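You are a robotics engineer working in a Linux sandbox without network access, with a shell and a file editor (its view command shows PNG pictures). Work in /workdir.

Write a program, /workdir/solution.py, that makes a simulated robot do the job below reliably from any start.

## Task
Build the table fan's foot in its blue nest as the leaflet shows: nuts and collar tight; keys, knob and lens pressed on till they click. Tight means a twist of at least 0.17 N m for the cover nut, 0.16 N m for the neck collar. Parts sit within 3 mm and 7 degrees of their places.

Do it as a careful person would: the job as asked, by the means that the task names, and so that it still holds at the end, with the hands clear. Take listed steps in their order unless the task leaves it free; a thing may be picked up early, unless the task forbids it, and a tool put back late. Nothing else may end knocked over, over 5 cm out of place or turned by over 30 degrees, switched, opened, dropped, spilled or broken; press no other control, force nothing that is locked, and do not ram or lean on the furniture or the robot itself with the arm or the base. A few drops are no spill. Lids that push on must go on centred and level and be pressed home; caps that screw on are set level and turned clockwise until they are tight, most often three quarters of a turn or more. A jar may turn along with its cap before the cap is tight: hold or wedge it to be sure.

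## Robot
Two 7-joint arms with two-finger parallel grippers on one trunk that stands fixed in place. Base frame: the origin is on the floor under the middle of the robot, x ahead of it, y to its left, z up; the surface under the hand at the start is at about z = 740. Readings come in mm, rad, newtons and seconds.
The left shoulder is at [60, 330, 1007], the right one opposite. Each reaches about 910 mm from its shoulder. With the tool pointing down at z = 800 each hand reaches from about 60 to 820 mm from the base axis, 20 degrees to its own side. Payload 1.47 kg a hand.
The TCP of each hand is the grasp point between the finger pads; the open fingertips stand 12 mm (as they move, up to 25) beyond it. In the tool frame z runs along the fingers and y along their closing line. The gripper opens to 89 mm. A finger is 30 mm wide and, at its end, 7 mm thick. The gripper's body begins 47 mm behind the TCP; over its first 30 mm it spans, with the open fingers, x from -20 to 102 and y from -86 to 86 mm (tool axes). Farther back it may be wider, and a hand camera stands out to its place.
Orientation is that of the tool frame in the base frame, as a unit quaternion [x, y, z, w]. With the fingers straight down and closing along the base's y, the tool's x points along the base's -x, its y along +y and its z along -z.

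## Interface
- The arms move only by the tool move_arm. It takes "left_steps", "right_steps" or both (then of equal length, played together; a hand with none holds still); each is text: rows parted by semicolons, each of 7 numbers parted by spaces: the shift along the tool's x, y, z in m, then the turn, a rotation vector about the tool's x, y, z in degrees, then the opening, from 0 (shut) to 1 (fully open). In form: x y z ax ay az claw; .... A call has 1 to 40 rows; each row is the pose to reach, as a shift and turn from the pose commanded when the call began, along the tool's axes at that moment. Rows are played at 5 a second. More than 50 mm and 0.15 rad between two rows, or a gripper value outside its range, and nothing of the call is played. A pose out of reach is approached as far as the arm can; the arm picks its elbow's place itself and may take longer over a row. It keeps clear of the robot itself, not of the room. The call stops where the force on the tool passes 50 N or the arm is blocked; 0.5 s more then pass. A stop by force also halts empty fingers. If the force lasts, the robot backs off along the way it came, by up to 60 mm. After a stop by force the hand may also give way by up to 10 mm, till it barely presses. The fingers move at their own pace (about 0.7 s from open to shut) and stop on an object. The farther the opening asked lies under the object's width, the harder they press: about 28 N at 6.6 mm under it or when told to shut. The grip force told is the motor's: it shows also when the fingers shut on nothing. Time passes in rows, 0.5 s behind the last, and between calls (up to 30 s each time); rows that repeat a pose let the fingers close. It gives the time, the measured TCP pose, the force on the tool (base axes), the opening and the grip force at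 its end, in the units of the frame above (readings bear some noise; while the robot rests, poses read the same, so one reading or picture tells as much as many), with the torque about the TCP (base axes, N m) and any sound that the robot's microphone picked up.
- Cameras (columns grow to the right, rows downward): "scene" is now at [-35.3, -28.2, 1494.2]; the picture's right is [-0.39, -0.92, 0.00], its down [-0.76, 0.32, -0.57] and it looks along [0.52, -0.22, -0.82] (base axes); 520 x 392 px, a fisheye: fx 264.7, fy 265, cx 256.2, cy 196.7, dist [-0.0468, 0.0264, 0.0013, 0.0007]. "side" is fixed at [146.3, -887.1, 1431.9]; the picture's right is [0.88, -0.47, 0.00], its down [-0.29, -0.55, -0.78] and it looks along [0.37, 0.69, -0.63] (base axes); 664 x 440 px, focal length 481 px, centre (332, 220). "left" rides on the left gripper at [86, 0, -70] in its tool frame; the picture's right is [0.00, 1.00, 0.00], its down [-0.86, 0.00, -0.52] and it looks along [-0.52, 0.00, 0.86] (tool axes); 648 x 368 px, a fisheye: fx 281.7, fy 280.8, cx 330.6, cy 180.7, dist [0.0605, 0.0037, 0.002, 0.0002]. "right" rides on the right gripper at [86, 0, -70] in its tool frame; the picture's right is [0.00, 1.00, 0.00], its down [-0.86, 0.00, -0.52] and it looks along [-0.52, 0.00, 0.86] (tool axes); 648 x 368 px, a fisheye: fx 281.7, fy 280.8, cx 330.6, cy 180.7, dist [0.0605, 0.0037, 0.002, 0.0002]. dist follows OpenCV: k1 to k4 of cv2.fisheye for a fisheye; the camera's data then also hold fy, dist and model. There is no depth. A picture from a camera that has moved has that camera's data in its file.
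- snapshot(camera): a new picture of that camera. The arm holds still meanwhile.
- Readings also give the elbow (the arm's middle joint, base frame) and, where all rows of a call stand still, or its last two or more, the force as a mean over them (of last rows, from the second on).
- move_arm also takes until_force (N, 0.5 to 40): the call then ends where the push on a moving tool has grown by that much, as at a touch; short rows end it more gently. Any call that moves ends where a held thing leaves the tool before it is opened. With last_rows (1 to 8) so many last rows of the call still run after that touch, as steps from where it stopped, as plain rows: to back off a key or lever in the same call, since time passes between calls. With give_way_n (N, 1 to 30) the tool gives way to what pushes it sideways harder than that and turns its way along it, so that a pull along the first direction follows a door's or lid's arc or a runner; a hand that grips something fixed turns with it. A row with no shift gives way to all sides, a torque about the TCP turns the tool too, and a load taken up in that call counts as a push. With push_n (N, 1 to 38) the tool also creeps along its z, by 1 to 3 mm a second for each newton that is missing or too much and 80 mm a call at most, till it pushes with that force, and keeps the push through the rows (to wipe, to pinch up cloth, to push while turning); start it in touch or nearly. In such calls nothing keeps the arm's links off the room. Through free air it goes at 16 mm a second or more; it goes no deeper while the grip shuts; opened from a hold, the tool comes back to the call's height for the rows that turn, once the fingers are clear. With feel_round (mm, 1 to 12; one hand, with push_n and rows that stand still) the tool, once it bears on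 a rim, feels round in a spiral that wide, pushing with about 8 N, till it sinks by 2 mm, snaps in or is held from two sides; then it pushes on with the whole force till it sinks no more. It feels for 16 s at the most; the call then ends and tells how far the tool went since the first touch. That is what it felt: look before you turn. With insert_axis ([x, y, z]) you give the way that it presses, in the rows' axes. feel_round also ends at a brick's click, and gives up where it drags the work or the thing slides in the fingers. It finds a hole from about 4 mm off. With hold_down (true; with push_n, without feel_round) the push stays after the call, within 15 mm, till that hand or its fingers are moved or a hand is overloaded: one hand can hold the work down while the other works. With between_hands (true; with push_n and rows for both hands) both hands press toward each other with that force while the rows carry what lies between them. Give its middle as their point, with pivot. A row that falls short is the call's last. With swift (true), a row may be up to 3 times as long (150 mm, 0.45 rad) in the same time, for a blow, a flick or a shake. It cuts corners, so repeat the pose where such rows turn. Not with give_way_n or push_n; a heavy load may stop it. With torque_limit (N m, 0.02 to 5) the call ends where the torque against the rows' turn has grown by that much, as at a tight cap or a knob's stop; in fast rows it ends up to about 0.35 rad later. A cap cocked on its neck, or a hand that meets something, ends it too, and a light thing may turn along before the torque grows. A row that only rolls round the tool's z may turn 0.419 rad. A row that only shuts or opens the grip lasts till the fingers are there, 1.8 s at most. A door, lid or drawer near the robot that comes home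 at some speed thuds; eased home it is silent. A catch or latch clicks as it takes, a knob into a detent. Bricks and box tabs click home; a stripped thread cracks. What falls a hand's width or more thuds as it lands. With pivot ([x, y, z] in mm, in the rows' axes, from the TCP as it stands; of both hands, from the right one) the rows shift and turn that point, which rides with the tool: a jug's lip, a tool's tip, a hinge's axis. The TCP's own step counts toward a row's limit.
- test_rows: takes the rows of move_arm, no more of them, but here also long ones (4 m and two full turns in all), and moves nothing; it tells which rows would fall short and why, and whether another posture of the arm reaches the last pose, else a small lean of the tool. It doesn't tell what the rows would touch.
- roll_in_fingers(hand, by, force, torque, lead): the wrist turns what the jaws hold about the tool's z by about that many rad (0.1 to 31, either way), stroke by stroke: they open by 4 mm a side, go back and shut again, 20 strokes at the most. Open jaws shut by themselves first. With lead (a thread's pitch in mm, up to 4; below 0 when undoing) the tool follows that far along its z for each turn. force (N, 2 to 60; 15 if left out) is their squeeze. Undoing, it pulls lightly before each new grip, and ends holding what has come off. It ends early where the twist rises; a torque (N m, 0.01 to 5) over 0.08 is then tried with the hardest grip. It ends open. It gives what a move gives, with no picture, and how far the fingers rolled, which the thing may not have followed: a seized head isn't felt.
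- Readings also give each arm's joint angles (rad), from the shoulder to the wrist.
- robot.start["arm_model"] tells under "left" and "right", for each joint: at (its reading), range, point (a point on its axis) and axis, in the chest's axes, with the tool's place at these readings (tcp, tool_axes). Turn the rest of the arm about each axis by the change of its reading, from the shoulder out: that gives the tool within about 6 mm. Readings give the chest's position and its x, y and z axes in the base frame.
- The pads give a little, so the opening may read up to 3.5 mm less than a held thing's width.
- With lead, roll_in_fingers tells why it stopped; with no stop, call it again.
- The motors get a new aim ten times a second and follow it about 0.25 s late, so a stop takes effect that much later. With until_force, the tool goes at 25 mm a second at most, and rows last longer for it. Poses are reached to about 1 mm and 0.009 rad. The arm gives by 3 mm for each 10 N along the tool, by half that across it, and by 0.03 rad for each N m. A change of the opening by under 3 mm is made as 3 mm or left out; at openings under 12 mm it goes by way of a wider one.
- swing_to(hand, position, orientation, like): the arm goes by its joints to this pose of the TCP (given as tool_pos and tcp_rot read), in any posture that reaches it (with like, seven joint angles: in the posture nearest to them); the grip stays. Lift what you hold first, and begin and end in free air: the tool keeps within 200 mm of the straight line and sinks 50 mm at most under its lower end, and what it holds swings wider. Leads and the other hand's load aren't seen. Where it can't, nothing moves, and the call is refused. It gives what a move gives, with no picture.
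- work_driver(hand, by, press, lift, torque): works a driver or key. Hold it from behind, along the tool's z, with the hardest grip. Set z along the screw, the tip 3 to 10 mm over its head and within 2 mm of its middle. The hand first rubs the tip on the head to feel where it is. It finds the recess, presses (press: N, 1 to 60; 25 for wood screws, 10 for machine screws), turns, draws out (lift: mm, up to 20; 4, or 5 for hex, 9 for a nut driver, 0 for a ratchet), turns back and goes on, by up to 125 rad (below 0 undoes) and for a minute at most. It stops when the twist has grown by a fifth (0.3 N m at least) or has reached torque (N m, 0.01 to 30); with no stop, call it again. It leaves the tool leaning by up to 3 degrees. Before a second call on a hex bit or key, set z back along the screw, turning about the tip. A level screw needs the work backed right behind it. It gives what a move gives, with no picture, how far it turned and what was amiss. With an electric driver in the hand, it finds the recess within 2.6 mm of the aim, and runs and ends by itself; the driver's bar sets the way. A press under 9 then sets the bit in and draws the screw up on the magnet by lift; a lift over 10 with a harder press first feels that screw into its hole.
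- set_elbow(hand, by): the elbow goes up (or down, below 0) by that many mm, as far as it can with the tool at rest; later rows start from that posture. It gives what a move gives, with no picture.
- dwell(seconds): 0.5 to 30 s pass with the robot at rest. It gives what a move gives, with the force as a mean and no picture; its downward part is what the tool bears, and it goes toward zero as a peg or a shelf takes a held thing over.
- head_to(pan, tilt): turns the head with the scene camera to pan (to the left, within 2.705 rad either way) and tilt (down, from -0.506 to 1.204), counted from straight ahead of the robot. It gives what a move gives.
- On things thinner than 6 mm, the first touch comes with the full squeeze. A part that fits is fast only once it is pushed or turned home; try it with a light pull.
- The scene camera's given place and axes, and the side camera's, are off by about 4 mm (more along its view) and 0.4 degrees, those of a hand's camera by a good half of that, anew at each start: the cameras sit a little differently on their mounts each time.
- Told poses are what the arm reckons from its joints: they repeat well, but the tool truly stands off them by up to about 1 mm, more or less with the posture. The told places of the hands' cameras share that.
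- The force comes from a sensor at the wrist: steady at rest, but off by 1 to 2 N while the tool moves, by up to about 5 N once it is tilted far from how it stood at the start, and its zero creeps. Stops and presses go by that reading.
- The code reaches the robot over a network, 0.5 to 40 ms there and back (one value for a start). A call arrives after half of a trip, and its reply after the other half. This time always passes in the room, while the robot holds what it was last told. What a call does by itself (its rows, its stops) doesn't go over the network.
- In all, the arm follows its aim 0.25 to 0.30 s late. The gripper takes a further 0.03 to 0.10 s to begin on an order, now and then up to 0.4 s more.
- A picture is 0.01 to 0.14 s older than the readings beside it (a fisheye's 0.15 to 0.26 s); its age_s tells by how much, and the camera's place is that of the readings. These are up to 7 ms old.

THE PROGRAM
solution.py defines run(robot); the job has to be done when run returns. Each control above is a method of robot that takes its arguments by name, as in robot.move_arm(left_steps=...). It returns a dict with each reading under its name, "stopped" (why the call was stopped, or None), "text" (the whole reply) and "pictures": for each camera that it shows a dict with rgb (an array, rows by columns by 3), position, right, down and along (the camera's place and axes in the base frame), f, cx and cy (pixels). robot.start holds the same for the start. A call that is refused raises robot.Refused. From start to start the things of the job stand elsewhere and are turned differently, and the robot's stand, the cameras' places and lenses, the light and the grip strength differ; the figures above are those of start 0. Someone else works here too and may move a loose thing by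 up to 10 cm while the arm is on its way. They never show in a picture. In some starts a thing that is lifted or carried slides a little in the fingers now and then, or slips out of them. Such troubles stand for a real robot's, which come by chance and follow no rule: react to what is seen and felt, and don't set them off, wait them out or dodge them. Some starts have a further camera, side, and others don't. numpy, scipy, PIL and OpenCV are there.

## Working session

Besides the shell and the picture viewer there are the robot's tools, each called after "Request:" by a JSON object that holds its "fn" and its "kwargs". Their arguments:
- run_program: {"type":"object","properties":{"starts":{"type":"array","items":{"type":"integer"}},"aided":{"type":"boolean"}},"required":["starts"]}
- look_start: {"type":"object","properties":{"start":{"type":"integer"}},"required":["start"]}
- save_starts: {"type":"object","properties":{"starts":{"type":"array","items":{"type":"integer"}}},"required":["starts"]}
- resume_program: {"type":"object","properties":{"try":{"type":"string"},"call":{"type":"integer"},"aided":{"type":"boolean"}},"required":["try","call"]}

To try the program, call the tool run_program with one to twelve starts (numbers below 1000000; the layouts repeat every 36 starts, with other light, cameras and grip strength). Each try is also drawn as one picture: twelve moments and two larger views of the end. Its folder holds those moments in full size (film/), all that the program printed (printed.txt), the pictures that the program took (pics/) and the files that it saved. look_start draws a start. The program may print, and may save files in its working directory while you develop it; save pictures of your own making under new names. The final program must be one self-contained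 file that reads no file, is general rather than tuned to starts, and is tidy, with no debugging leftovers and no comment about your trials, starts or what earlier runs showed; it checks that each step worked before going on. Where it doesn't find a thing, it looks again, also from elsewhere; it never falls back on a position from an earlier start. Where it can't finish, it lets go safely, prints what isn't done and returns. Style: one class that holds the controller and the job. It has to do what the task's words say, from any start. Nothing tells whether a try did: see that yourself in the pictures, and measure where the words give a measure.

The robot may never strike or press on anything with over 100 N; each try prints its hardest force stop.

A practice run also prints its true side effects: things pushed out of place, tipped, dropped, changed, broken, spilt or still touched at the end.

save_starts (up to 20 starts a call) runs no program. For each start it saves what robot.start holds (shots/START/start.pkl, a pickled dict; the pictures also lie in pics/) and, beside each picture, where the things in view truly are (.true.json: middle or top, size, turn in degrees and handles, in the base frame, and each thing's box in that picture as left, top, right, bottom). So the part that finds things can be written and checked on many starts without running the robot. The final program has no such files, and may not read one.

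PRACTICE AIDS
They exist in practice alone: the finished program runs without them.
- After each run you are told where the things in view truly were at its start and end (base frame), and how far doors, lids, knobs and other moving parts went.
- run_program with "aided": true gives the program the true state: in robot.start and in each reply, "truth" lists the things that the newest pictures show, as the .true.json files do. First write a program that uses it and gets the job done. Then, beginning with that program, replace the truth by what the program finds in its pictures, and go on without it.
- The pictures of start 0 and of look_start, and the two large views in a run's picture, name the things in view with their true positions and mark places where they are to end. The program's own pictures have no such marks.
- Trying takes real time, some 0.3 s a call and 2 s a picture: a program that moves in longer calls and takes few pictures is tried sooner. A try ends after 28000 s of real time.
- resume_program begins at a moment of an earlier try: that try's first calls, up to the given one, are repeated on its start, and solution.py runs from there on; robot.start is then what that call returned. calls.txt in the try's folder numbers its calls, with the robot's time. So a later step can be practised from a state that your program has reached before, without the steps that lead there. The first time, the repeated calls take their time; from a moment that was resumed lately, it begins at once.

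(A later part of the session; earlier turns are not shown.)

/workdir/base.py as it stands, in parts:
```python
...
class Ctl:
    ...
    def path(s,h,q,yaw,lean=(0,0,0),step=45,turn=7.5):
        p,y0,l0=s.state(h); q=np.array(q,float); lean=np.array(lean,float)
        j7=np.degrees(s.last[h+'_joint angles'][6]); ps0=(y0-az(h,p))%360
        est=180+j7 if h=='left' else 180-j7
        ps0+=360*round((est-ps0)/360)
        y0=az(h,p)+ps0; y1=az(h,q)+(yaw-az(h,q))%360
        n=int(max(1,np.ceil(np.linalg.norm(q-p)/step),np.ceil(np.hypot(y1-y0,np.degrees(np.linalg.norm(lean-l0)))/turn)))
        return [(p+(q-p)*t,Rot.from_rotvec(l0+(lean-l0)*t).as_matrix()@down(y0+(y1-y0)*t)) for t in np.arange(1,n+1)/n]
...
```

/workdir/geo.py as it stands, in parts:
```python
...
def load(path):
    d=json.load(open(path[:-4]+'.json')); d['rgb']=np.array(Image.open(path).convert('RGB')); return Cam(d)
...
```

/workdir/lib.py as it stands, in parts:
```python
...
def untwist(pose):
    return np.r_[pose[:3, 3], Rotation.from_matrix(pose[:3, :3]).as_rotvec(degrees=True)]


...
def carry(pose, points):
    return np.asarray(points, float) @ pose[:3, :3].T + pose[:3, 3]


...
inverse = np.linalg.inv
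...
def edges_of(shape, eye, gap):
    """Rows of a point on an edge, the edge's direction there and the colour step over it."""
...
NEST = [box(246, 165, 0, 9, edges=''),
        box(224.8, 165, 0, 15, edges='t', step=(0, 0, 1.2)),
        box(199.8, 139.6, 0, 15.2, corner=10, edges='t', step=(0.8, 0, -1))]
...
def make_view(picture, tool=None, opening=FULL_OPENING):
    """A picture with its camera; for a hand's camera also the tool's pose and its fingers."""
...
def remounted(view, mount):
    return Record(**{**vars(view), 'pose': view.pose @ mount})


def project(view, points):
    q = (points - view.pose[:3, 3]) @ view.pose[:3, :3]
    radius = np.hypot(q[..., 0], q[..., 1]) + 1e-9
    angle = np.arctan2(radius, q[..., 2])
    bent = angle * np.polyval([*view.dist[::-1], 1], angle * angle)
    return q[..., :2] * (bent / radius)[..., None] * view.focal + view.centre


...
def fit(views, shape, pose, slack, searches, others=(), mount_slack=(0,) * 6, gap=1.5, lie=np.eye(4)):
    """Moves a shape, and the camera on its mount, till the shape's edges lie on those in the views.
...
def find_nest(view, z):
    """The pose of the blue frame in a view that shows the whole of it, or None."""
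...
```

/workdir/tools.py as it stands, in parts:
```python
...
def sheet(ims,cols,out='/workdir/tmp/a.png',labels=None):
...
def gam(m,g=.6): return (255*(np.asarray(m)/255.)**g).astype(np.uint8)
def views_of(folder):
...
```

```bash
cd /workdir && wc src/e_job.py && head -c 29000 src/e_job.py
```

```text
  730  3668 34351 src/e_job.py


# --------------------------------------------------------------------------------------- the job

class Trouble(Exception):
    """Something went wrong that another attempt may mend."""


class Impasse(Exception):
    """The job cannot be finished."""


class FanFootBuilder:
    """Controls the two arms and does the job."""

    def __init__(self, robot):
        self.robot = robot
        self.state = robot.start
        self.opening = {hand: FULL_OPENING for hand in HANDS}
        self.mount = {hand: np.eye(4) for hand in HANDS}
        self.nests = {}         # the nest's pose as each arm reckons it
        self.leaflet = None
        self.loose = []         # sightings of the parts on the bench
        self.built = []         # the fitted parts, with their poses in the nest
        self.hand = None        # the hand at work; the other one is parked
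        self.load = None        # what it holds
        self.cramped = False    # whether its arm was stopped on a free way
        self.clicked = False    # whether the load was heard to snap home

    # ---- moving

    @property
    def tool(self):
        pose = np.eye(4)
        pose[:3, :3] = Rotation.from_quat(self.state[f'{self.hand}_tcp_rot']).as_matrix()
        pose[:3, 3] = self.state[f'{self.hand}_tool_pos']
        return pose

    @property
    def width(self):
        return self.state[f'{self.hand}_grip_width']

    @property
    def force(self):
        """The force on the tool, in its own axes."""
        return self.tool[:3, :3].T @ self.state[f'{self.hand}_contact_force']

    @property
    def nest(self):
        return self.nests[self.hand]

    def play(self, moves, **options):
        """Plays rows of shifts and turns in the tool's axes; tells why they were stopped."""
        claw = np.clip(self.opening[self.hand] / FULL_OPENING, 0, 1)
        rows = [[*np.divide(move[:3], 1000), *move[3:], claw] for move in moves]
        text = ';'.join(' '.join(f'{number:.5f}' for number in row) for row in rows)
        self.state = self.robot.move_arm(**{f'{self.hand}_steps': text}, **options)
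        self.clicked |= 'snap' in self.state['text']
        if self.load and self.width < self.load.plan.way.width - 5:
            name = self.load.kind.name
            self.note('  lost at', untwist(self.tool @ self.load.pose))
            self.leave_load(sure=False)
            raise Trouble(f'the {name} slipped out')
        return 'out of reach' if 'out of reach' in self.state['text'] else self.state['stopped']

    def stay(self, rows, **options):
        return self.play([np.zeros(6)] * rows, **options)

    def turn_to(self, goal):
        """The turn about the vertical that leads to the pose, the way round that the wrist allows."""
        hand, start = self.hand, self.tool
        turn = wrap(yaw_of(goal) - yaw_of(start))
        if abs(swing_of(hand, goal)) > MOST_SWING + 5:
            return turn
        wrist = np.degrees(self.state[f'{hand}_joint angles'][6]) * np.sign(SHOULDER[hand][1])
        rough = azimuth(hand, goal[:3, 3]) + swing_of(hand, goal) - azimuth(hand, start[:3, 3]) - wrist
        return rough + wrap(turn - rough)

    def move(self, goal, pace=40.0, rest=0, **options):
        """Goes straight to a pose, by so many mm a row, and rests there for so many rows. Tells why
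        it was stopped, if it was."""
        for _ in range(8):
            start, turn = self.tool, self.turn_to(goal)
            tilt = untwist(inverse(frame(yaw=turn) @ start) @ goal)[3:]
            shift = goal[:3, 3] - start[:3, 3]
            count = int(max(np.linalg.norm(shift) / pace, (abs(turn) + np.linalg.norm(tilt)) / 8)) + 1
            moves = []
            for share in np.arange(1, count + 1) / count:
                pose = frame(yaw=share * turn) @ start @ twist([0, 0, 0, *share * tilt])
                pose[:3, 3] = start[:3, 3] + share * shift
                moves.append(untwist(inverse(start) @ pose))
            last = count + rest <= 40
            stopped = self.play(moves + moves[-1:] * rest if last else moves[:min(40, count // 2)], **options)
            if last or stopped:
                return stopped
        return 'no headway'

    def settle(self, goal, point=(0, 0, 0), within=0.25):
        """Trims the pose till that point of the tool stands over its place in the goal."""
        for _ in range(4):
            off = untwist(inverse(goal) @ self.tool)
            if (np.linalg.norm((carry(self.tool, point) - carry(goal, point))[:2]) < within
                    and abs(off[2]) < 0.7 and np.linalg.norm(off[3:]) < 0.35):
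                return
            self.move(goal, rest=2)

    def push(self, force):
        """Pushes straight down with that force, giving way to the sides."""
        self.stay(5, push_n=force, give_way_n=2)

    def ease(self, idle):
        """Takes the strain off the tool; idle is what the sensor reads in free air."""
        for _ in range(4):
            if np.linalg.norm(self.force - idle) > 2.5:
                self.play([[*((self.force - idle) * GIVE), 0, 0, 0]] * 3)

    def touch(self, goal, pace):
        """Goes down toward the pose till the lightest touch; gives the tool's height there."""
        for _ in range(4):
            before = self.tool[2, 3]
            if not self.move(goal, pace=pace, until_force=2) or before - self.tool[2, 3] < 0.4:
                break
        return self.tool[2, 3]

    @property
    def ceiling(self):
        """The height above which the way is free."""
        tallest = max([TUBE.height + 6] + [item.pose[2, 3] + item.kind.height for item in self.built])
        return self.nest[2, 3] + tallest + 14

    def safe_height(self, tool):
        """The tool's height at which the fingers and their load pass over everything."""
        return self.ceiling + (tool[2, 3] - (tool @ self.load.pose)[2, 3] if self.load else 26)

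    def rise(self):
        tool = self.tool
        if tool[2, 3] < self.safe_height(tool) - 3:
            self.move(frame(z=6) @ tool, pace=3)
            self.move(at_height(self.tool, self.safe_height(tool)), pace=25)

    def travel(self, goal, rest=0):
        """Goes over everything to the pose, or to above it. The hand turns only where it is away
        from the leaflet and does not lean steeply."""
        self.rise()
        goal = at_height(goal, max(goal[2, 3], self.safe_height(goal)))
        for end in (self.tool, goal):
            via = end
            if is_steep(end):
                outward = end[:2, 3] - SHOULDER[self.hand][:2]
                near = end[:2, 3] - outward * max(1 - 600 / np.hypot(*outward), 0)
                via = tool_frame([*near, self.ceiling + 70], yaw_of(end))
            excess = carry(inverse(self.leaflet), via[:3, 3])[0] + 115
            if excess > 3 and via[2, 3] < self.leaflet[2, 3] + 300:
                via = frame(*-excess * self.leaflet[:2, 0]) @ via
            if via is not end:
                self.go(via)
        self.go(goal, rest=rest)

    def go(self, goal, **options):
        """A move through free air."""
        stopped = self.move(goal, **options)
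        if stopped:
            self.cramped = True
            raise Trouble(f'the arm was stopped: {stopped}')

    def park(self):
        """Takes the hand aside and sets the elbow straight up."""
        position = [380, 1.6 * SHOULDER[self.hand][1], 1020]
        outward = azimuth(self.hand, position)
        goal = tool_frame(position, outward)
        if self.cramped:
            self.move(at_height(self.tool, position[2]))
        elif self.leaflet is not None:
            self.travel(goal)
        self.cramped = False
        self.state = self.robot.swing_to(
            hand=self.hand, position=position, like=[-abs(np.radians(outward)), 0, 0, 2, 0, 1, 0],
            orientation=Rotation.from_matrix(goal[:3, :3]).as_quat().tolist())

    def use(self, hand):
        """Sets this hand to work, with its arm in a plain posture."""
        joints = self.state[f'{hand}_joint angles']
        if hand != self.hand or self.cramped or abs(joints[2]) > 0.7 or abs(joints[4]) > 2:
            self.park()
        self.hand = hand

    # ---- looking

    def picture(self):
        picture = self.robot.snapshot(camera=self.hand)['pictures'][self.hand]
        view = remounted(make_view(picture, self.tool, self.width), self.mount[self.hand])
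        view.mask = unhidden(view)
        return view

    def picture_from(self, eye, heading, lean=0.0):
        tool = tool_frame((0, 0, 0), heading, lean)
        tool[:3, 3] = eye - carry(tool, CAMERA)
        self.go(tool, rest=3)
        return self.picture()

    def calibrate(self, nest):
        """Finds the nest as this arm reckons it, and how the camera sits on its mount."""
        outward = azimuth(self.hand, nest[:3, 3])
        views = []
        for swing, out, back in ((-100, -10, 70), (0, -70, 70), (0, 40, 70), (100, -10, 70), (140, -70, 50)):
            eye = carry(frame(*nest[:3, 3], outward) @ frame(out, 0, 200, swing), [back, 0, 0])
            views.append(self.picture_from(eye, outward + swing))
        mount = dict(mount_slack=(2, 2, 2, 0.3, 0.3, 0.3), gap=3)
        first = fit(views, NEST, nest, (10, 10, 2, 0, 0, 5), (16, 12, 8, 5), **mount)
        seat = carry(first.pose, [*LAMP_AT, LAMP_SEAT_TOP + tip_depth(0)])
        touch = tool_frame(seat, outward + 90)
        self.opening[self.hand] = 0
        self.go(frame(z=70) @ touch)
        self.go(frame(z=7) @ touch, rest=1)
        self.move(frame(z=-8) @ touch, pace=1, until_force=3)
        nest = frame(z=self.tool[2, 3] - seat[2]) @ first.pose
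        self.go(frame(z=70) @ touch)
        views = [remounted(view, first.mount) for view in views]
        second = fit(views, BASE, nest, (10, 10, 0, 0, 0, 5), (6, 4, 3, 2), **mount)
        if second.match < 0.3:
            raise Trouble('the nest is not where it seemed to be')
        self.mount[self.hand] = self.mount[self.hand] @ first.mount @ second.mount
        self.nests[self.hand] = second.pose
        self.note('calibrated', untwist(second.pose), second.match, untwist(self.mount[self.hand]))

    def sweep(self):
        """Pictures of this hand's half of the bench."""
        side = np.sign(SHOULDER[self.hand][1])
        self.opening[self.hand] = FULL_OPENING
        stations = ((-30, 10), (50, 22), (80, 36))
        return [self.picture_from(self.nest[:3, 3] + [ahead, side * aside, 310], 0, lean)
                for aside, row in ((140, stations), (390, stations[::-1])) for ahead, lean in row]

    def fixed_things(self):
        return [(NEST, self.nest), (OFF_BENCH, self.nest), (LEAFLET, self.leaflet),
                (BENCH_SOCKET, self.nest @ frame(*BENCH_SOCKET_AT, yaw=90))]

    def nest_things(self, nest):
        return [(BASE, nest)] + [(item.kind.shape, nest @ item.pose) for item in self.built]

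    def room(self, but=None):
        """What the planning needs to know of the bench."""
        loose = [(item.kind.shape, item.pose) for item in self.loose if item is not but]
        return Record(things=self.fixed_things() + self.nest_things(self.nest) + loose,
                      nest=self.nest, ceiling=self.ceiling)

    def take_stock(self, views, upset=None):
        wanted = [step.kind for step in STEPS[len(self.built):]]
        self.loose = find_parts(views, wanted, self.nest, self.fixed_things(), upset)

    def sightings_of(self, part):
        return [item for item in self.loose if item.kind.upright is part]

    def forget(self, item):
        self.loose = [other for other in self.loose if other is not item]

    def survey(self, step):
        """Looks over the whole bench anew for the step's part. If it isn't there, it may have
        fallen into the nest."""
        views = []
        for hand in sorted(HANDS, key=lambda hand: hand != self.hand):
            self.use(hand)
            self.travel(at_height(self.tool, self.nest[2, 3] + 200))
            views += self.sweep()
        self.take_stock(views, step.kind)
        if not self.sightings_of(step.kind):
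            self.loose.append(Record(kind=step.kind, pose=self.nest @ step.seat))
        for item in self.sightings_of(step.kind):
            item.sure = False

    def look_round(self, place):
        """Pictures of a place from three sides."""
        self.use(min(HANDS, key=lambda hand: np.linalg.norm(place - SHOULDER[hand]) - 100 * (hand == self.hand)))
        self.opening[self.hand] = FULL_OPENING
        outward = frame(*place[:2], self.ceiling + 26, azimuth(self.hand, place))
        views = []
        for swing in (-110, 0, 110):
            tools = [outward @ tool_frame((-inward, 0, 0), swing) for inward in range(0, 600, 20)]
            self.travel(next((tool for tool in tools if reaches(self.hand, tool) and clearance(
                carry(tool, hand_points(0, FULL_OPENING)), self.fixed_things()) > 8), tools[-1]), rest=3)
            views.append(self.picture())
        return views

    def examine(self, item, step):
        """Finds out where and how a part has come to lie, and forgets it if it is not near."""
        self.forget(item)
        for _ in range(3):
            place = item.pose
            others = self.loose + [Record(kind=other.kind, pose=self.nest @ other.pose)
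                                   for other in self.built if other.kind is step.kind]
            item = recognise(self.look_round(place[:3, 3]), step, place, self.room(), others)
            if item is None:
                return
            self.note('  examined', [id(k) for k in step.kind.postures].index(id(item.kind)), untwist(item.pose), item.score)
            if apart(item.pose, place) < 30:
                break
        self.loose.append(item)

    def pose_of(self, part):
        return next((item.pose for item in self.built if item.kind is part), None)

    def locate_nest(self, views, others=(), by=None):
        """The nest's pose in these views, which takes out the arm's error in this posture.

        It is told by the cover once that is on, else by the fitted part given, else by the base.
        """
        by = by if self.pose_of(COVER) is None else COVER
        shape, offset = (BASE, np.eye(4)) if by is None else (by.shape, self.pose_of(by))
        others = [*others, *self.nest_things(self.nest)]
        result = fit(views, shape, self.nest @ offset, (1.5, 1.5, 1, 0.15, 0.15, 0.5), (6, 4, 2.5),
                     [thing for thing in others if thing[0] is not shape], gap=2.5)
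        self.note('  nest', result.move, result.match, result.points)
        return result.pose @ inverse(offset)

    def in_nest(self, pose):
        return side_distance(NEST[0], carry(inverse(self.nest), pose[:3, 3])) < 0

    def astray(self, item):
        """Whether a loose part does not simply stand on the bench."""
        return item.kind.righted is not None or self.in_nest(item.pose)

    def spot_again(self, item, view):
        """Finds a part anew from close by; it may have been moved."""
        for half, count in ((12, 1), (130, 4)):
            for seen in candidates([view], item.kind, item.pose[:2, 3], (half, half), self.nest[2, 3],
                                   self.fixed_things(), count):
                self.note('  seen', untwist(inverse(item.pose) @ seen.pose), seen.score)
                if seen.score > LEAST_SCORE and not any(
                        overlap(seen, other) for other in self.loose if other is not item):
                    item.pose = seen.pose
                    return
        raise Trouble(f'the {item.kind.name} is not where it was')

    # ---- taking and setting down

    def plan(self, step):
        """Chooses the part, hand and grip for a step, or a way to make the part handy first."""
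        part = step.kind
        if not self.sightings_of(part):
            self.survey(step)
        for item in self.sightings_of(part):
            if not item.sure:
                self.examine(item, step)
        items = self.sightings_of(part)
        astray = [item for item in items if self.astray(item)]
        seat = self.nest @ self.seat_of(step)
        planners = [direct_plans] if not astray else [turning_plans] if astray[0].kind is SWITCH else []
        for planner in planners + [fetch_plans]:
            plans = [(item, plan) for item in astray or items for room in [self.room(item)]
                     for plan in planner(item.kind, item.pose, stances_in_nest(part, seat, room), room)]
            if plans:
                return max(plans, key=lambda entry: entry[1].merit + 0.5 * (entry[1].hand == self.hand))
        for item in items:
            self.forget(item)
        raise Trouble(f'no {part.name} was found within reach')

    def take(self, item, plan):
        """Grips the part and measures how it sits in the hand. False if it stood elsewhere."""
        part, way, hold = item.kind, plan.way, plan.way.hold
        self.opening[self.hand] = plan.pick.opening
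        self.rise()
        look = tool_frame(plan.pick.tool[:3, 3], yaw_of(plan.pick.tool), max(way.lean, 0))
        looks = [at_height(look @ frame(back), self.safe_height(look)) for back in (-50, -25, 0)]
        self.travel(next((look for look in looks if reaches(self.hand, look)), looks[-1]), rest=3)
        views = [self.picture()]
        before, item.sure = item.pose, False
        if not self.astray(item):
            self.spot_again(item, views[0])
        turn = wrap(yaw_of(item.pose) - yaw_of(plan.pick.pose), part.period) if part.period else 0
        if apart(item.pose, before) > 4 or abs(turn) > 6:
            item.sure = True
            return False
        pose = frame(*item.pose[:3, 3], yaw_of(plan.pick.pose) + turn)
        above = part.height - way.tips + 10
        self.go(at_height(pose @ hold, self.tool[2, 3]))
        if (self.move(frame(z=above) @ pose @ hold, pace=5, until_force=5)
                or self.move(pose @ hold, pace=3, rest=3, until_force=4)):
            self.loose = []
            raise Trouble(f'the fingers met something on the way to the {part.name}')
        views.append(self.picture())
        last = measure(views[1:], part, pose, 2, 0, (6, 4, 2.5))
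        both = measure(views, part, pose, 1.5, 1, (5, 3, 2.5))
        self.note('  astride', last.move, last.match, both.move, both.match)
        if last.match < 0.12 or np.hypot(*last.move[:2]) > 3:
            raise Trouble(f'the {part.name} is not between the fingers')
        pose = both.pose
        self.settle(pose @ hold, within=0.6)
        self.opening[self.hand] = 0
        self.stay(5)
        if not -4.5 < self.width - way.width < 2:
            self.release(plan.pick.opening)
            raise Trouble(f'the {part.name} was not gripped well')
        self.forget(item)
        view = self.picture()
        square = self.tool @ inverse(hold)
        across = self.tool[:3, 1]
        centred = frame(*pose[:3, 3] + across * (across @ (square - pose)[:3, 3]), yaw_of(square))
        gripped = measure([view], part, centred, 1, 0, (2.5,))
        self.load = Record(kind=part, hold=hold, pose=inverse(self.tool) @ gripped.pose, view=view, plan=plan)
        self.note('  gripped', self.width, gripped.move, gripped.match, untwist(hold @ self.load.pose))
        self.rise()
        self.load.kind, lifted = once_lifted(part, way)
        self.load.pose, self.load.hold = self.load.pose @ hold @ inverse(lifted.hold), lifted.hold
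        return True

    def release(self, opening):
        self.load = None
        self.opening[self.hand] = opening
        self.stay(3)

    def goal_for(self, pose):
        """The tool's pose that brings the load to this one, with the lean at which it was taken."""
        goal = frame(yaw=yaw_of(pose @ inverse(self.load.pose)) - yaw_of(self.load.hold)) @ self.load.hold
        goal[:3, 3] += pose[:3, 3] - (goal @ self.load.pose)[:3, 3]
        return goal

    def leave_load(self, sure):
        """Notes that the load is now loose under the hand, and whether its posture is sure."""
        pose = self.tool @ self.load.pose
        pose = frame(*pose[:2, 3], self.nest[2, 3], yaw_of(pose))
        self.loose.append(Record(kind=self.load.kind, pose=pose, sure=sure))
        self.load = None

    def set_down(self, stance):
        """Sets the load on the bench and lets go."""
        goal = self.goal_for(stance.pose)
        self.travel(goal)
        if not self.move(frame(z=14) @ goal, pace=5, until_force=4):
            self.move(frame(z=-6) @ goal, pace=1.2, until_force=3)
        self.note('  set down', untwist(self.tool @ self.load.pose))
        self.leave_load(sure=not self.load.plan.way.rights and not self.load.kind.righted)
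        self.release(stance.opening)
        self.rise()

    def put_back(self):
        """Sets the load down where it was taken, or else on clear bench."""
        plan = self.load.plan
        stance = plan.pick if plan.fits else plan.place
        if self.in_nest(stance.pose):
            stance = stance_to_set_down(self.hand, self.load.kind, stance.pose, plan.way,
                                        [(self.hand, plan.way, plan.place)], self.room()) or stance
        self.set_down(stance)

    # ---- fitting

    def seat_of(self, step):
        """The step's place in the nest, following the part that carries it."""
        if step.on is None:
            return step.seat
        planned = next(other.seat for other in STEPS if other.kind is step.on)
        return self.pose_of(step.on) @ inverse(planned) @ step.seat

    def rise_over(self, goal):
        """How much higher the tool stands than the goal."""
        return self.tool[2, 3] - goal[2, 3]

    def probe(self, goal):
        """Rests the load lightly on spots round the goal, where it now bears on a rim, till it
        sinks in; tells whether it did."""
        rim = self.tool[2, 3]
        for spot in PROBING_SPOTS:
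            self.go(at_height(self.tool, rim + 2.5), pace=2)
            self.settle(at_height(goal, rim + 2.5) @ frame(*spot), self.load.pose[:3, 3])
            self.move(at_height(self.tool, rim - 4), pace=1, until_force=2)
            self.note('  tried', np.array(spot), untwist(inverse(goal) @ self.tool), self.force)
            if self.tool[2, 3] < rim - 2:
                return True
        return False

    def lower(self, step, goal, idle):
        """Lowers the load till it has found its way in."""
        def caught(word):
            self.note('  ' + word, untwist(inverse(goal) @ self.tool), self.force - idle)
            return self.clicked or self.rise_over(goal) < step.caught - step.seat[2, 3]

        for _ in range(7):
            self.move(at_height(self.tool, goal[2, 3] - 4), pace=1.2, until_force=3)
            if caught('lowered'):
                return
            rim = self.tool[2, 3]
            self.push(step.nudge)
            self.push(step.nudge)
            self.ease(idle)
            if caught('pushed'):
                return
            if self.tool[2, 3] > rim - 2 and not self.probe(goal):
                break
        raise Trouble(f'the {step.kind.name} did not go in')

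    def press(self, most, idle):
        """Presses ever harder, up to that force, till the click is heard."""
        for force in np.linspace(8, most, most // 5):
            if not self.clicked:
                self.push(force)
                self.note('  press', force, self.tool[2, 3], self.force - idle, self.clicked)
        self.ease(idle)

    def click(self, step, pose, opening, idle):
        """Presses the part home: in the grip, and if that won't do, with the shut fingertips."""
        self.press(24, idle)
        self.release(opening)
        top = tool_frame(carry(pose, [0, 0, step.kind.height + tip_depth(0)]), yaw_of(self.tool))
        for _ in range(2):
            if not self.clicked:
                self.go(frame(z=14) @ top, pace=4)
                self.release(0)
                self.settle(frame(z=6) @ top)
                self.move(frame(z=-3) @ top, pace=1, until_force=4)
                self.press(38, idle)

    def start_thread(self, step, idle):
        """Gives the load a third of a turn without letting go, and tries by a light pull that its
        thread has caught."""
        def turned(by):
            axis = (self.tool @ self.load.pose)[:3, 3]
            return frame(*axis, by) @ frame(*-axis) @ self.tool

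        lacking = 125 - MOST_SWING - swing_of(self.hand, self.tool)
        if lacking > 0:
            self.go(turned(lacking))
        self.move(frame(z=-step.pitch / 3) @ turned(-120), rest=2, torque_limit=3 * step.torque)
        start = self.tool
        self.move(frame(z=4) @ start, pace=1, until_force=4)
        self.note('  pulled', self.rise_over(start), self.force - idle)
        if self.rise_over(start) > 2.5:
            raise Trouble(f'the thread of the {step.kind.name} did not catch')
        self.ease(idle)

    def roll(self, by, **options):
        """Rolls the load between the fingers; gives how far, in rad."""
        self.state = self.robot.roll_in_fingers(hand=self.hand, by=by, force=20, **options)
        self.note('  rolled', self.tool[2, 3], self.state['text'])
        return self.state['fingers rolled']

    def screw(self, step):
        """Turns the part down its thread till a second try finds it tight; takes it off again if it
        binds early or never comes tight."""
        rolled, stops = 0.0, 0
        for _ in range(7):
            turn = self.roll(25, torque=1.6 * step.torque, lead=step.pitch)
            rolled += turn
            stops = 1 + stops * (turn < 0.6) if 'twist' in self.state['text'] else 0
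            if stops == 2:
                break
        if stops == 2 and rolled > 3.5 * np.pi:
            return
        for _ in range(int(rolled / 16) + 1):
            self.roll(-min(rolled + 4, 20), lead=-step.pitch)
        self.stay(5)
        raise Trouble(f'the {step.kind.name} did not screw down')

    def bring_over(self, step, stance, nest):
        """Holds the load just over its place. Gives that place, and the tool's pose for it."""
        part, load = step.kind, self.load
        seat = self.seat_of(step)
        seat = seat @ frame(yaw=wrap(yaw_of(stance.pose) - yaw_of(nest @ seat)))
        over = frame(z=step.entry - step.seat[2, 3] + 8)
        self.travel(self.goal_for(nest @ seat))
        for _ in range(3):
            if self.move(over @ self.goal_for(nest @ seat), pace=5, until_force=4):
                self.go(frame(z=8) @ self.tool, pace=4)
            self.stay(3)
            view = self.picture()
            slide = slide_between(load.view, view, part, load.view.tool @ load.pose)
            self.note('  slide', slide, self.width)
            if abs(slide) < 1:
                break
            if part is not COVER:
                raise Trouble(f'the {part.name} has slid in the fingers')
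            result = fit([view], part.shape, frame(z=-slide) @ self.tool @ load.pose,
                         (2, 2, 3, 1.5, 1.5, 2), (12, 9, 6, 4, 2.5))
            self.note('  refit', result.move, result.match)
            load.view, load.pose = view, inverse(self.tool) @ result.pose
            load.hold = inverse(load.pose)
        held = [(part.shape, self.tool @ load.pose)]
        if part is not COVER:
            nest = self.locate_nest([view], held, step.on)
        if step.on is SWITCH and step is not KEY_TRIAL:
            switch = nest @ self.pose_of(SWITCH)
            stems = fit([view], stems_and_keys(sum(key is item.kind for key in KEYS for item in self.built)),
                        switch, (1, 1, 0, 0, 0, 0.3), (4, 3, 2),
                        held + [(COVER.shape, nest @ self.pose_of(COVER))], gap=1)
            self.note('  stems', stems.move, stems.match)
            nest = stems.pose @ inverse(switch) @ nest
        goal = self.goal_for(nest @ seat)
        self.settle(frame(z=-5) @ over @ goal, load.pose[:3, 3])
        return nest @ seat, goal

    def try_key(self, step, plan, nest):
        """Rests the key on a stem, too lightly for it to click, and puts it back on the bench.
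        Gives how far it slid down."""
        goal = frame(z=step.entry - step.seat[2, 3]) @ self.bring_over(step, plan.place, nest)[1]
        self.go(frame(z=3) @ goal @ frame(y=5), pace=3)
        top = self.touch(frame(z=-3) @ goal @ frame(y=5), 0.6)
        sinking = self.probe(goal) and top - self.touch(at_height(self.tool, top - 10), 0.3)
        self.note('  sinking', sinking, self.force, self.clicked)
        self.move(at_height(self.tool, top + 3), pace=2)
        if sinking < 4.5:
            raise Trouble('the key did not go onto the stem')
        self.put_back()
        return sinking

    def assemble(self, step, plan, nest):
        """Lowers the load into its place, makes it fast and checks that it is."""
        part = step.kind
        seat, goal = self.bring_over(step, plan.place, nest)
        idle, self.clicked = self.force, False
        self.lower(step, goal, idle)
    
```

```bash
cd /workdir && tail -c +29001 src/e_job.py; cat src/z_debug.py mk.sh tools.py ed.py nn.sh tmp/x7.py tmp/show.py
```

```text
    self.ease(idle)
        if step.torque:
            self.start_thread(step, idle)
            self.screw(step)
        if step.clicks:
            self.click(step, seat, plan.place.opening, idle)
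        else:
            self.release(plan.place.opening)
        self.rise()
        self.opening[self.hand] = FULL_OPENING
        self.go(at_height(goal, self.tool[2, 3]), rest=3)
        pose = self.inspect(step, nest)
        if step.clicks and not self.clicked or pose is None:
            self.loose.append(Record(kind=part, pose=seat, sure=False))
            raise Trouble(f'the {part.name} does not sit in its place')
        self.built.append(Record(kind=part, pose=pose))

    def inspect(self, step, nest):
        """The part's pose in the nest as the camera sees it, or None if it is not in its place."""
        part, seat = step.kind, self.seat_of(step)
        if step.clicks or step.torque:
            return seat
        views = [self.picture()]
        self.go(self.tool @ frame(-70), rest=3)
        views.append(self.picture())
        if part is not COVER:
            nest = self.locate_nest(views, [(part.shape, nest @ seat)])
        result = measure(views, part, nest @ seat, 1.5, 0.3, (6, 4, 2.5), self.nest_things(nest))
        self.note('  inspected', result.move, result.match, result.points)
        if result.match > 0.15 and np.hypot(*result.move[:2]) < 3 and abs(result.move[5]) < 7:
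            return at_height(inverse(nest) @ result.pose, seat[2, 3])
        return None

    def carry_out(self, step, action):
        """Takes the step's part and does the action with it, trying anew after any trouble."""
        for _ in range(20):
            try:
                if self.load:
                    self.put_back()
                item, plan = self.plan(step)
                self.note(step.kind.name, plan.hand, {k: v for k, v in vars(plan.way).items() if k in ('width', 'aside')}, plan.way.lean, plan.fits, untwist(item.pose), plan.merit)
                self.use(plan.hand)
                nest = self.nest
                if step.kind is COVER and plan.fits:
                    self.opening[self.hand] = FULL_OPENING
                    self.travel(plan.place.tool, rest=3)
                    nest = self.locate_nest([self.picture()])
                if self.take(item, plan):
                    if plan.fits:
                        return action(step, plan, nest)
                    self.set_down(plan.place)
            except (Trouble, self.robot.Refused) as trouble:
                print(f'Trying again: {trouble}')
                self.note('TROUBLE', trouble)
                self.picture()
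        raise Impasse(f'the {step.kind.name} could not be fitted')

    def set_switch_right(self, step):
        """Turns the fitted switch round till its stems suit the keys."""
        enough = FREE_SINKING
        for _ in range(6):
            sinking = self.carry_out(KEY_TRIAL, self.try_key)
            if sinking > enough:
                return
            enough = min(FREE_SINKING, sinking + 0.7)
            self.loose.append(Record(kind=SWITCH, pose=self.nest @ self.built.pop().pose, sure=True))
            self.carry_out(step, self.assemble)
        raise Impasse('the keys do not suit the switch either way round')

    def note(self, *words):
        pass

    def prepare(self):
        """Finds the nest, the leaflet and the parts."""
        for self.hand in HANDS:
            self.park()
        for pan, tilt in ((0, 0.95), (0.3, 0.8), (-0.3, 0.8), (0, 1.15)):
            self.robot.head_to(pan=pan, tilt=tilt)
            self.robot.dwell(seconds=0.5)
            nest = find_nest(make_view(self.robot.snapshot(camera='scene')['pictures']['scene']), 740)
            try:
                if nest is None:
                    raise Trouble('the nest is not in sight')
                views = []
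                for hand in sorted(HANDS, key=lambda hand: hand != self.hand):
                    self.use(hand)
                    self.calibrate(nest)
                    views += self.sweep()
                self.leaflet = find_leaflet(views, self.nest)
                if self.leaflet is None:
                    raise Trouble('the leaflet is not in sight')
                return self.take_stock(views)
            except (Trouble, self.robot.Refused) as trouble:
                print(f'Looking again: {trouble}')
                self.park()
        raise Impasse('the work place was not found')

    def clear_away(self):
        """Sets down what the hand still holds, and parks it."""
        for _ in range(3):
            try:
                if self.load:
                    self.put_back()
                return self.park()
            except (Trouble, self.robot.Refused) as trouble:
                print(f'The hand is not clear yet: {trouble}')

    def build(self):
        try:
            self.prepare()
            for step in STEPS:
                self.carry_out(step, self.assemble)
                if step.kind is SWITCH:
                    self.set_switch_right(step)
        except (Impasse, Trouble, self.robot.Refused) as reason:
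            print(f'Giving up: {reason}')
            print('Not done:', ', '.join(step.kind.name for step in STEPS[len(self.built):]))
        self.clear_away()


def run(robot):
    FanFootBuilder(robot).build()


import pickle as _pickle, time as _time, sys as _sys
np.set_printoptions(suppress=True, linewidth=250, precision=2)
_log = []
_saves = {}
def _fmt(w):
    if isinstance(w, (float, np.floating)): return f'{w:.2f}'
    if isinstance(w, (np.ndarray, list)): return '[' + ' '.join(f'{x:.1f}' if abs(x) > 30 else f'{x:.2f}' for x in np.ravel(w)) + ']'
    return str(w)
def _extra(text):
    return [l for l in text.split('\n') if not l.startswith(('time_s', 'left_', 'right_', 'chest', 'head pan', 'left joints', 'right joints')) and 'as much as was asked' not in l and l.strip()]
_out = open('notes.txt', 'w')
def _note(self, *words):
    words = [' / '.join(_extra(w)) if isinstance(w, str) and '\n' in w else w for w in words]
    _out.write(f'{self.state["time_s"]:6.1f} #{self.robot.n} ' + ' '.join(map(_fmt, words)) + '\n'); _out.flush()
FanFootBuilder.note = _note
_picture, _carry_out = FanFootBuilder.picture, FanFootBuilder.carry_out
def _pic(self):
    v = _picture(self)
    f = _sys._getframe(1); names = []
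    while f and len(names) < 4:
        names.append(f.f_code.co_name); f = f.f_back
    _log.append(dict({k: x for k, x in vars(v).items() if k not in ('colour', 'tones', 'mask')}, hand=self.hand, where=names, time=self.state['time_s'], step=len(self.built), call=self.robot.n,
                     held=self.load and self.load.pose, nest=self.nests.get(self.hand), built=[(i.kind.name, i.pose) for i in self.built], loose=[(i.kind.name, i.pose) for i in self.loose]))
    return v
FanFootBuilder.picture = _pic
class _Spy:
    def __init__(self, robot): self.r, self.n, self.b = robot, 0, None
    def __getattr__(self, name):
        a = getattr(self.r, name)
        if not callable(a) or name == 'Refused': return a
        def call(*x, **k):
            self.n += 1
            out = a(*x, **k)
            if out.get('time_s', 0) > CAP or self.n > 3500: raise SystemExit('too long')
            if name == 'roll_in_fingers' and not _saves: _saves['keys'] = list(out); _out.write(str([k for k in out if not k.startswith(('left', 'right'))]) + '\n')
            if name not in ('snapshot', 'roll_in_fingers'):
                for l in _extra(out['text']): _out.write(f'{out["time_s"]:6.1f} #{self.n}     >> {l[:400]}\n')
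            return out
        return call
LAST = 99; CAP = 4200
def run(robot):
    spy = _Spy(robot); b = FanFootBuilder(spy); t = _time.time()
    del STEPS[LAST:]
    try:
        b.build()
    finally:
        _pickle.dump(dict(log=_log, nest=b.nests, mount=b.mount, saves=_saves), open('log.pkl', 'wb')); _out.close(); print('built', len(b.built), 'real', round(_time.time() - t), 'cpu', round(_time.process_time()))
_ALL = list(STEPS)
#!/bin/bash
# mk.sh [final] [extra file]: builds lib.py and solution.py from src/
cd /workdir; cat src/[a-e]_*.py > lib.py
if [ "$1" = final ]; then cp lib.py solution.py; else cat lib.py src/z_debug.py $1 > solution.py; fi
python3 -c "import ast;ast.parse(open('solution.py').read())"
import json,glob,pickle,numpy as np,cv2
from PIL import Image
def truth(s):
    out=[]
    for f in glob.glob(f'/workdir/shots/{s}/pics/*.true.json'):
        for t in json.load(open(f))['things']:
            if not any(t['name']==o['name'] and t['centre']==o['centre'] for o in out): out.append(t)
    return sorted(out,key=lambda t:t['name'])
def sheet(ims,cols,out='/workdir/tmp/a.png',labels=None):
    ims=[np.array(m) for m in ims]; h=max(m.shape[0] for m in ims); w=max(m.shape[1] for m in ims)
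    W=np.zeros((h*((len(ims)+cols-1)//cols),w*cols,3),np.uint8)
    for i,m in enumerate(ims):
        if m.ndim==2: m=np.dstack([m]*3)
        m=np.ascontiguousarray(m.clip(0,255).astype(np.uint8))
        if labels: cv2.putText(m,str(labels[i]),(3,13),0,.45,(255,255,0),1,cv2.LINE_AA)
        W[h*(i//cols):h*(i//cols)+m.shape[0],w*(i%cols):w*(i%cols)+m.shape[1]]=m
    Image.fromarray(W).save(out)
def pics(run): return [f for f in sorted(glob.glob(f'/workdir/runs/{run}*/pics/*.png')) if '/000_' not in f]
def gam(m,g=.6): return (255*(np.asarray(m)/255.)**g).astype(np.uint8)
def views_of(folder):
    import lib
    D=pickle.load(open(f'{folder}/log.pkl','rb'))
    P=[f for f in sorted(glob.glob(f'{folder}/pics/*.png'),key=lambda f:int(f.split('/')[-1].split('_')[0])) if '/000_' not in f and ('left' in f or 'right' in f)]
    out=[]
    for f,m in zip(P,D['log']):
        rgb=np.array(Image.open(f).convert('RGB'))
        c=cv2.GaussianBlur(rgb.astype(np.float32),(0,0),0.7); v=lib.Record(**{**m,"rgb":rgb,"file":f,"colour":c,"tones":lib.tones_of(c)})
        if 'calibrate' in m['where']: v=lib.remounted(v,D['mount'][m['hand']])
        out.append(v)
    return out,D
SURVEYS={int(f.split('start')[-1]):f for f in glob.glob('/workdir/runs/00[89]_start*')}
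def crop(v,pose,shape=None,r=40,zoom=4,g=.7,zc=10):
    import lib
    c=lib.project(v,lib.carry(pose,[0,0,zc])); x0,y0=int(c[0]-r),int(c[1]-r)
    m=cv2.warpAffine(gam(v.rgb,g),np.array([[zoom,0,-x0*zoom+0.],[0,zoom,-y0*zoom]]),(2*r*zoom,2*r*zoom),flags=cv2.INTER_CUBIC)
    if shape is not None:
        eye=v.pose[:3,3]; rows=lib.edges_of(shape,lib.carry(lib.inverse(pose),eye),2.5); P=lib.carry(pose,rows[:,:3]); P=P[lib.in_sight(P,eye,[(shape,pose),(lib.finger_shape(v.opening,.8),v.tool)])]
        for q in (lib.project(v,P)-[x0,y0])*zoom: cv2.circle(m,(int(round(q[0])),int(round(q[1]))),1,(255,0,0),-1)
    return m
def kinds():
    import lib
    return {k.name:k for k in [lib.WEIGHT,lib.CAPACITOR,lib.TERMINAL,lib.LAMP,lib.SWITCH,lib.TIMER,lib.COVER,lib.NUT,*lib.KEYS,lib.RING,lib.LENS,lib.KNOB,lib.TUBE,lib.COLLAR]}
def sub(path, old, new):
    s=open(path).read()
    assert s.count(old)==1, (s.count(old), old)
    open(path,'w').write(s.replace(old,new))
def between(path, a, b, new):
    s=open(path).read(); assert s.count(a)==1,(s.count(a),a); i=s.index(a); j=s.index(b,i+1) if b else len(s)
    open(path,'w').write(s[:i]+new+s[j:])
A,B,C,D,E=['/workdir/src/'+n for n in ('a_geometry.py','b_models.py','c_vision.py','d_finding.py','e_job.py')]
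#!/bin/bash
# nn.sh run from to [exclude regex]
sed "s/{'width': \([0-9]*\).*'aside': \([-0-9.]*\).*}/w\1 a\2/; s/; the commanded pose is now the measured one//; s/ 0.00 0.00 0.00\]/]/g; s/-0.00/0/g; s/ 0.00/ 0/g; s/it sank and bears again, or is held from two sides/SANK/; s/the \(left\|right\) tool went since the first touch/went/" runs/$1/notes.txt | awk -v a=${2:-0} -v b=${3:-99999} '$1>=a && $1<=b' | grep -v "${4:-^$}" | cut -c1-${5:-200}
# tumbling practice: topple parts on purpose, look at them, and turn them up again
def _variant(part, lying, heading, tilt, righted):
    k = toppled(part, lying.form, heading, tilt, righted); part.postures.pop()
    return k
def _look(self, item, label, flip=False):
    self.forget(item)
    views = self.look_round(item.pose[:3, 3])
    for m in _log[-3:]: m['label'] = label; m['expect'] = item.pose; m['part'] = item.kind.name
    seen = [s for s in candidates(views, item.kind, item.pose[:2, 3], (70, 70), self.nest[2, 3], self.fixed_things(), 2) if not any(overlap(s, o) for o in self.loose)]
    if item.kind.period == 360: seen = [s for s in seen if abs(wrap(yaw_of(s.pose) - yaw_of(item.pose))) < 90]
    if seen:
        self.note('  LOOK', item.kind.name, label, untwist(inverse(item.pose) @ seen[0].pose), seen[0].score)
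    if not seen or seen[0].score < 0.04:
        self.loose.append(Record(kind=Record(**{**vars(item.kind), 'shape': [disc(80, 0, 26)], 'upright': None}), pose=item.pose, sure=True))
        raise Trouble('lost ' + item.kind.name)
    self.loose.append(seen[0])
    return seen[0]
def _turn(self, item, step):
    for _ in range(4):
        room = self.room(item); before = item.kind
        places = stances_in_nest(step.kind, self.nest @ step.seat, room)
        t = _time.process_time()
        plans = fetch_plans(item.kind, item.pose, places, room)
        if not plans: raise Trouble('no plan')
        plan = plans[0]
        self.note('TURN', item.kind.name, plan.hand, plan.way.width, plan.way.lean, plan.way.rights, untwist(item.pose), swing_of(plan.hand, plan.pick.tool), spare_reach(plan.hand, plan.pick.tool), swing_of(plan.hand, plan.place.tool), spare_reach(plan.hand, plan.place.tool), _time.process_time() - t)
        self.use(plan.hand)
        self.take(item, plan); self.set_down(plan.place)
        item = self.loose[-1]
        if plan.way.rights: return item
    raise Trouble('never turned')
def _build(self):
    self.prepare()
    seed = int(abs(self.robot.start['left_tool_pos'][0]) * 10) % 4
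    seed = int(round(self.nest[0, 3] + self.nest[1, 3])) % 4
    todo = [(8, 0), (10 + seed, 0), (10 + (seed + 1) % 4, 1), (17, 0)] + [[(2, 0), (3, 0), (4, 0), (15, 0), (6, 0)], [(2, 1), (5, 0), (16, 0), (18, 0), (4, 0)]][seed % 2]
    for index, side in todo:
        step = STEPS[index]; part = step.kind
        try:
            item = self.sightings_of(part)[0]; keep = list(self.loose)
            S = part.postures[1 + side]; heading = round(-yaw_of(twist([0, 0, 0, 0, -90, 0]) @ S.lie))
            I = next((k for k in part.postures if k.righted is S), None)
            item = _look(self, item, 0)
            I2 = I and _variant(part, S, heading, -180, S)
            M = _variant(part, S, heading, -90, I2 or part)
            U = _variant(part, S, heading, 0, M)
            if part is SWITCH:
                U.grips = [grip(74, 25, 180, (6.5, 0), -15, 55, False)]; U.grips[0].rights = True
                M.grips = S.grips
                U.grips.append(grip(24, 11, 90, fits=False))
            U.period = part.period; U.form, U.lie = part.form, frame(yaw=-heading)
            item.kind, item.pose = U, item.pose @ frame(yaw=heading)
            item = _turn(self, item, step)
            item.kind, item.pose = S, item.pose @ frame(yaw=180)
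            item = _look(self, item, 1 + side)
            if I:
                item.kind, item.pose = M, item.pose @ frame(yaw=180)
                M.grips += [grip(S.grips[1].width, 1.5, 0, S.grips[1].at, 15, -35, False)][:0]
                item = _turn(self, item, step)
                item.kind = I
                item = _look(self, item, len(part.postures) - 1)
                item = _look(self, _turn(self, item, step), 1 + side)
            item = _look(self, _turn(self, item, step), 0)
        except (Trouble, IndexError, self.robot.Refused) as trouble:
            self.note('TROUBLE', trouble); self.picture(); self.loose = self.loose or keep
            try:
                if self.load: self.put_back()
            except Trouble: pass
    self.clear_away()
FanFootBuilder.build = _build
# show.py RUN_FOLDER t0 t1 [cols] : the program's pictures in a time span
import sys; sys.path.insert(0,'/workdir')
from tools import *
V,D=views_of('/workdir/runs/'+sys.argv[1]); a,b=float(sys.argv[2]),float(sys.argv[3])
V=[v for v in V if a<=v.time<=b][:int(sys.argv[5]) if len(sys.argv)>5 else 6]
sheet([gam(v.rgb,.8) for v in V],int(sys.argv[4]) if len(sys.argv)>4 else 2,labels=[f'{v.time:.0f} {v.where[0]} {v.hand}' for v in V])
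```

```bash
cd /workdir && ./mk.sh && ls runs | tail -20; ls runs/021_start25 runs/021_start25/pics | head -60; cat runs/021_start25/notes.txt | cut -c1-200; cat runs/021_start25/printed.txt; nproc; free -g
```

```text
018_start20
018_start23
018_start26
018_start28
018_start30
018_start46
018_start52
019_start0
019_start12
019_start19
019_start22
019_start24
019_start25
019_start27
019_start3
019_start31
019_start32
019_start33
019_start7
021_start25
runs/021_start25:
calls.txt
film
film.png
log.pkl
notes.txt
pics
printed.txt
solution.py

runs/021_start25/pics:
000_left.json
000_left.png
000_right.json
000_right.png
000_scene.json
000_scene.png
000_side.json
000_side.png
006_scene.json
006_scene.png
008_right.json
008_right.png
011_right.json
011_right.png
013_right.json
013_right.png
016_right.json
016_right.png
018_right.json
018_right.png
026_right.json
026_right.png
028_right.json
028_right.png
030_right.json
030_right.png
033_right.json
033_right.png
035_right.json
035_right.png
037_right.json
037_right.png
042_left.json
042_left.png
044_left.json
044_left.png
047_left.json
047_left.png
049_left.json
049_left.png
052_left.json
052_left.png
062_scene.json
062_scene.png
065_left.json
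065_left.png
067_left.json
067_left.png
070_left.json
  32.3 #19 calibrated [535.4 -50.2 739.4 -0.00 -0.00 -90.2] 0.65 [0.06 2.68 -0.46 0.19 0.02 -0.23]
Looking again: the nest is not where it seemed to be
Looking again: the nest is not where it seemed to be
Looking again: the nest is not where it seemed to be
Looking again: the nest is not where it seemed to be
built 0 real 123 cpu 4
Traceback (most recent call last):
  File "solution.py", line 1667, in run
    b.build()
    ~~~~~~~^^
  File "solution.py", line 1703, in _build
    self.prepare()
    ~~~~~~~~~~~~^^
  File "solution.py", line 1594, in prepare
    raise Impasse('the work place was not found')
<run_path>.Impasse: the work place was not found
2
               total        used        free      shared  buff/cache   available
Mem:               3           0           3           0           0           3
Swap:              0           0           0
```

```bash
cd /workdir && sed -n 38,62p runs/021_start25/calls.txt | cut -c1-220; cat > tmp/c1.py <<'EOF'
import sys; sys.path.insert(0,'/workdir')
from tools import *
from lib import *
import lib, json
np.set_printoptions(suppress=True,precision=2,linewidth=200)
folder='/workdir/runs/021_start25'
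D=pickle.load(open(folder+'/log.pkl','rb')); print(untwist(D['mount']['left']))
V,D=views_of(folder)
j=json.load(open(folder+'/pics/006_scene.json')); j['rgb']=np.array(Image.open(folder+'/pics/006_scene.png').convert('RGB'))
nest=find_nest(make_view(j),740); print(untwist(nest))
L=[v for v in V if v.hand=='left' and 'calibrate' in v.where][:5]
mount = dict(mount_slack=(2, 2, 2, 0.3, 0.3, 0.3), gap=3)
first = fit(L, NEST, nest, (10, 10, 2, 0, 0, 5), (16, 12, 8, 5), **mount)
print(untwist(first.pose), untwist(first.mount), first.match)
ims=[]
for v in L:
    m=gam(v.rgb,.8).copy()
    for vv,pose,c in ((v,nest,(255,0,0)),(remounted(v,first.mount),first.pose,(0,255,0))):
        rows=edges_of(NEST,carry(inverse(pose),vv.pose[:3,3]),4)
        for q in project(vv,carry(pose,rows[:,:3])): cv2.circle(m,(int(q[0]),int(q[1])),1,c,-1)
    ims.append(m)
sheet(ims[:4],2)
EOF
python3 tmp/c1.py
```

```text
38 61.0 s snapshot
39 64.8 s move_arm
40 64.8 s snapshot
41 66.9 s move_arm
42 66.9 s snapshot
43 69.0 s move_arm
44 70.2 s move_arm
45 72.8 s move_arm
46 73.9 s move_arm
47 77.3 s swing_to
48 78.5 s head_to
49 79.5 s dwell
50 79.6 s snapshot
51 85.7 s move_arm
52 85.7 s snapshot
53 90.3 s move_arm
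54 90.3 s snapshot
55 92.1 s move_arm
56 92.1 s snapshot
57 95.9 s move_arm
58 95.9 s snapshot
59 98.3 s move_arm
60 98.3 s snapshot
61 100.4 s move_arm
62 101.5 s move_arm
[0. 0. 0. 0. 0. 0.]
[552.  -52.  740.    0.    0.  -88.5]
[547.69 -50.17 739.37  -0.    -0.   -91.19] [ 2.25  2.08  0.42  1.05 -1.05 -0.14] 0.19182022420635608
```

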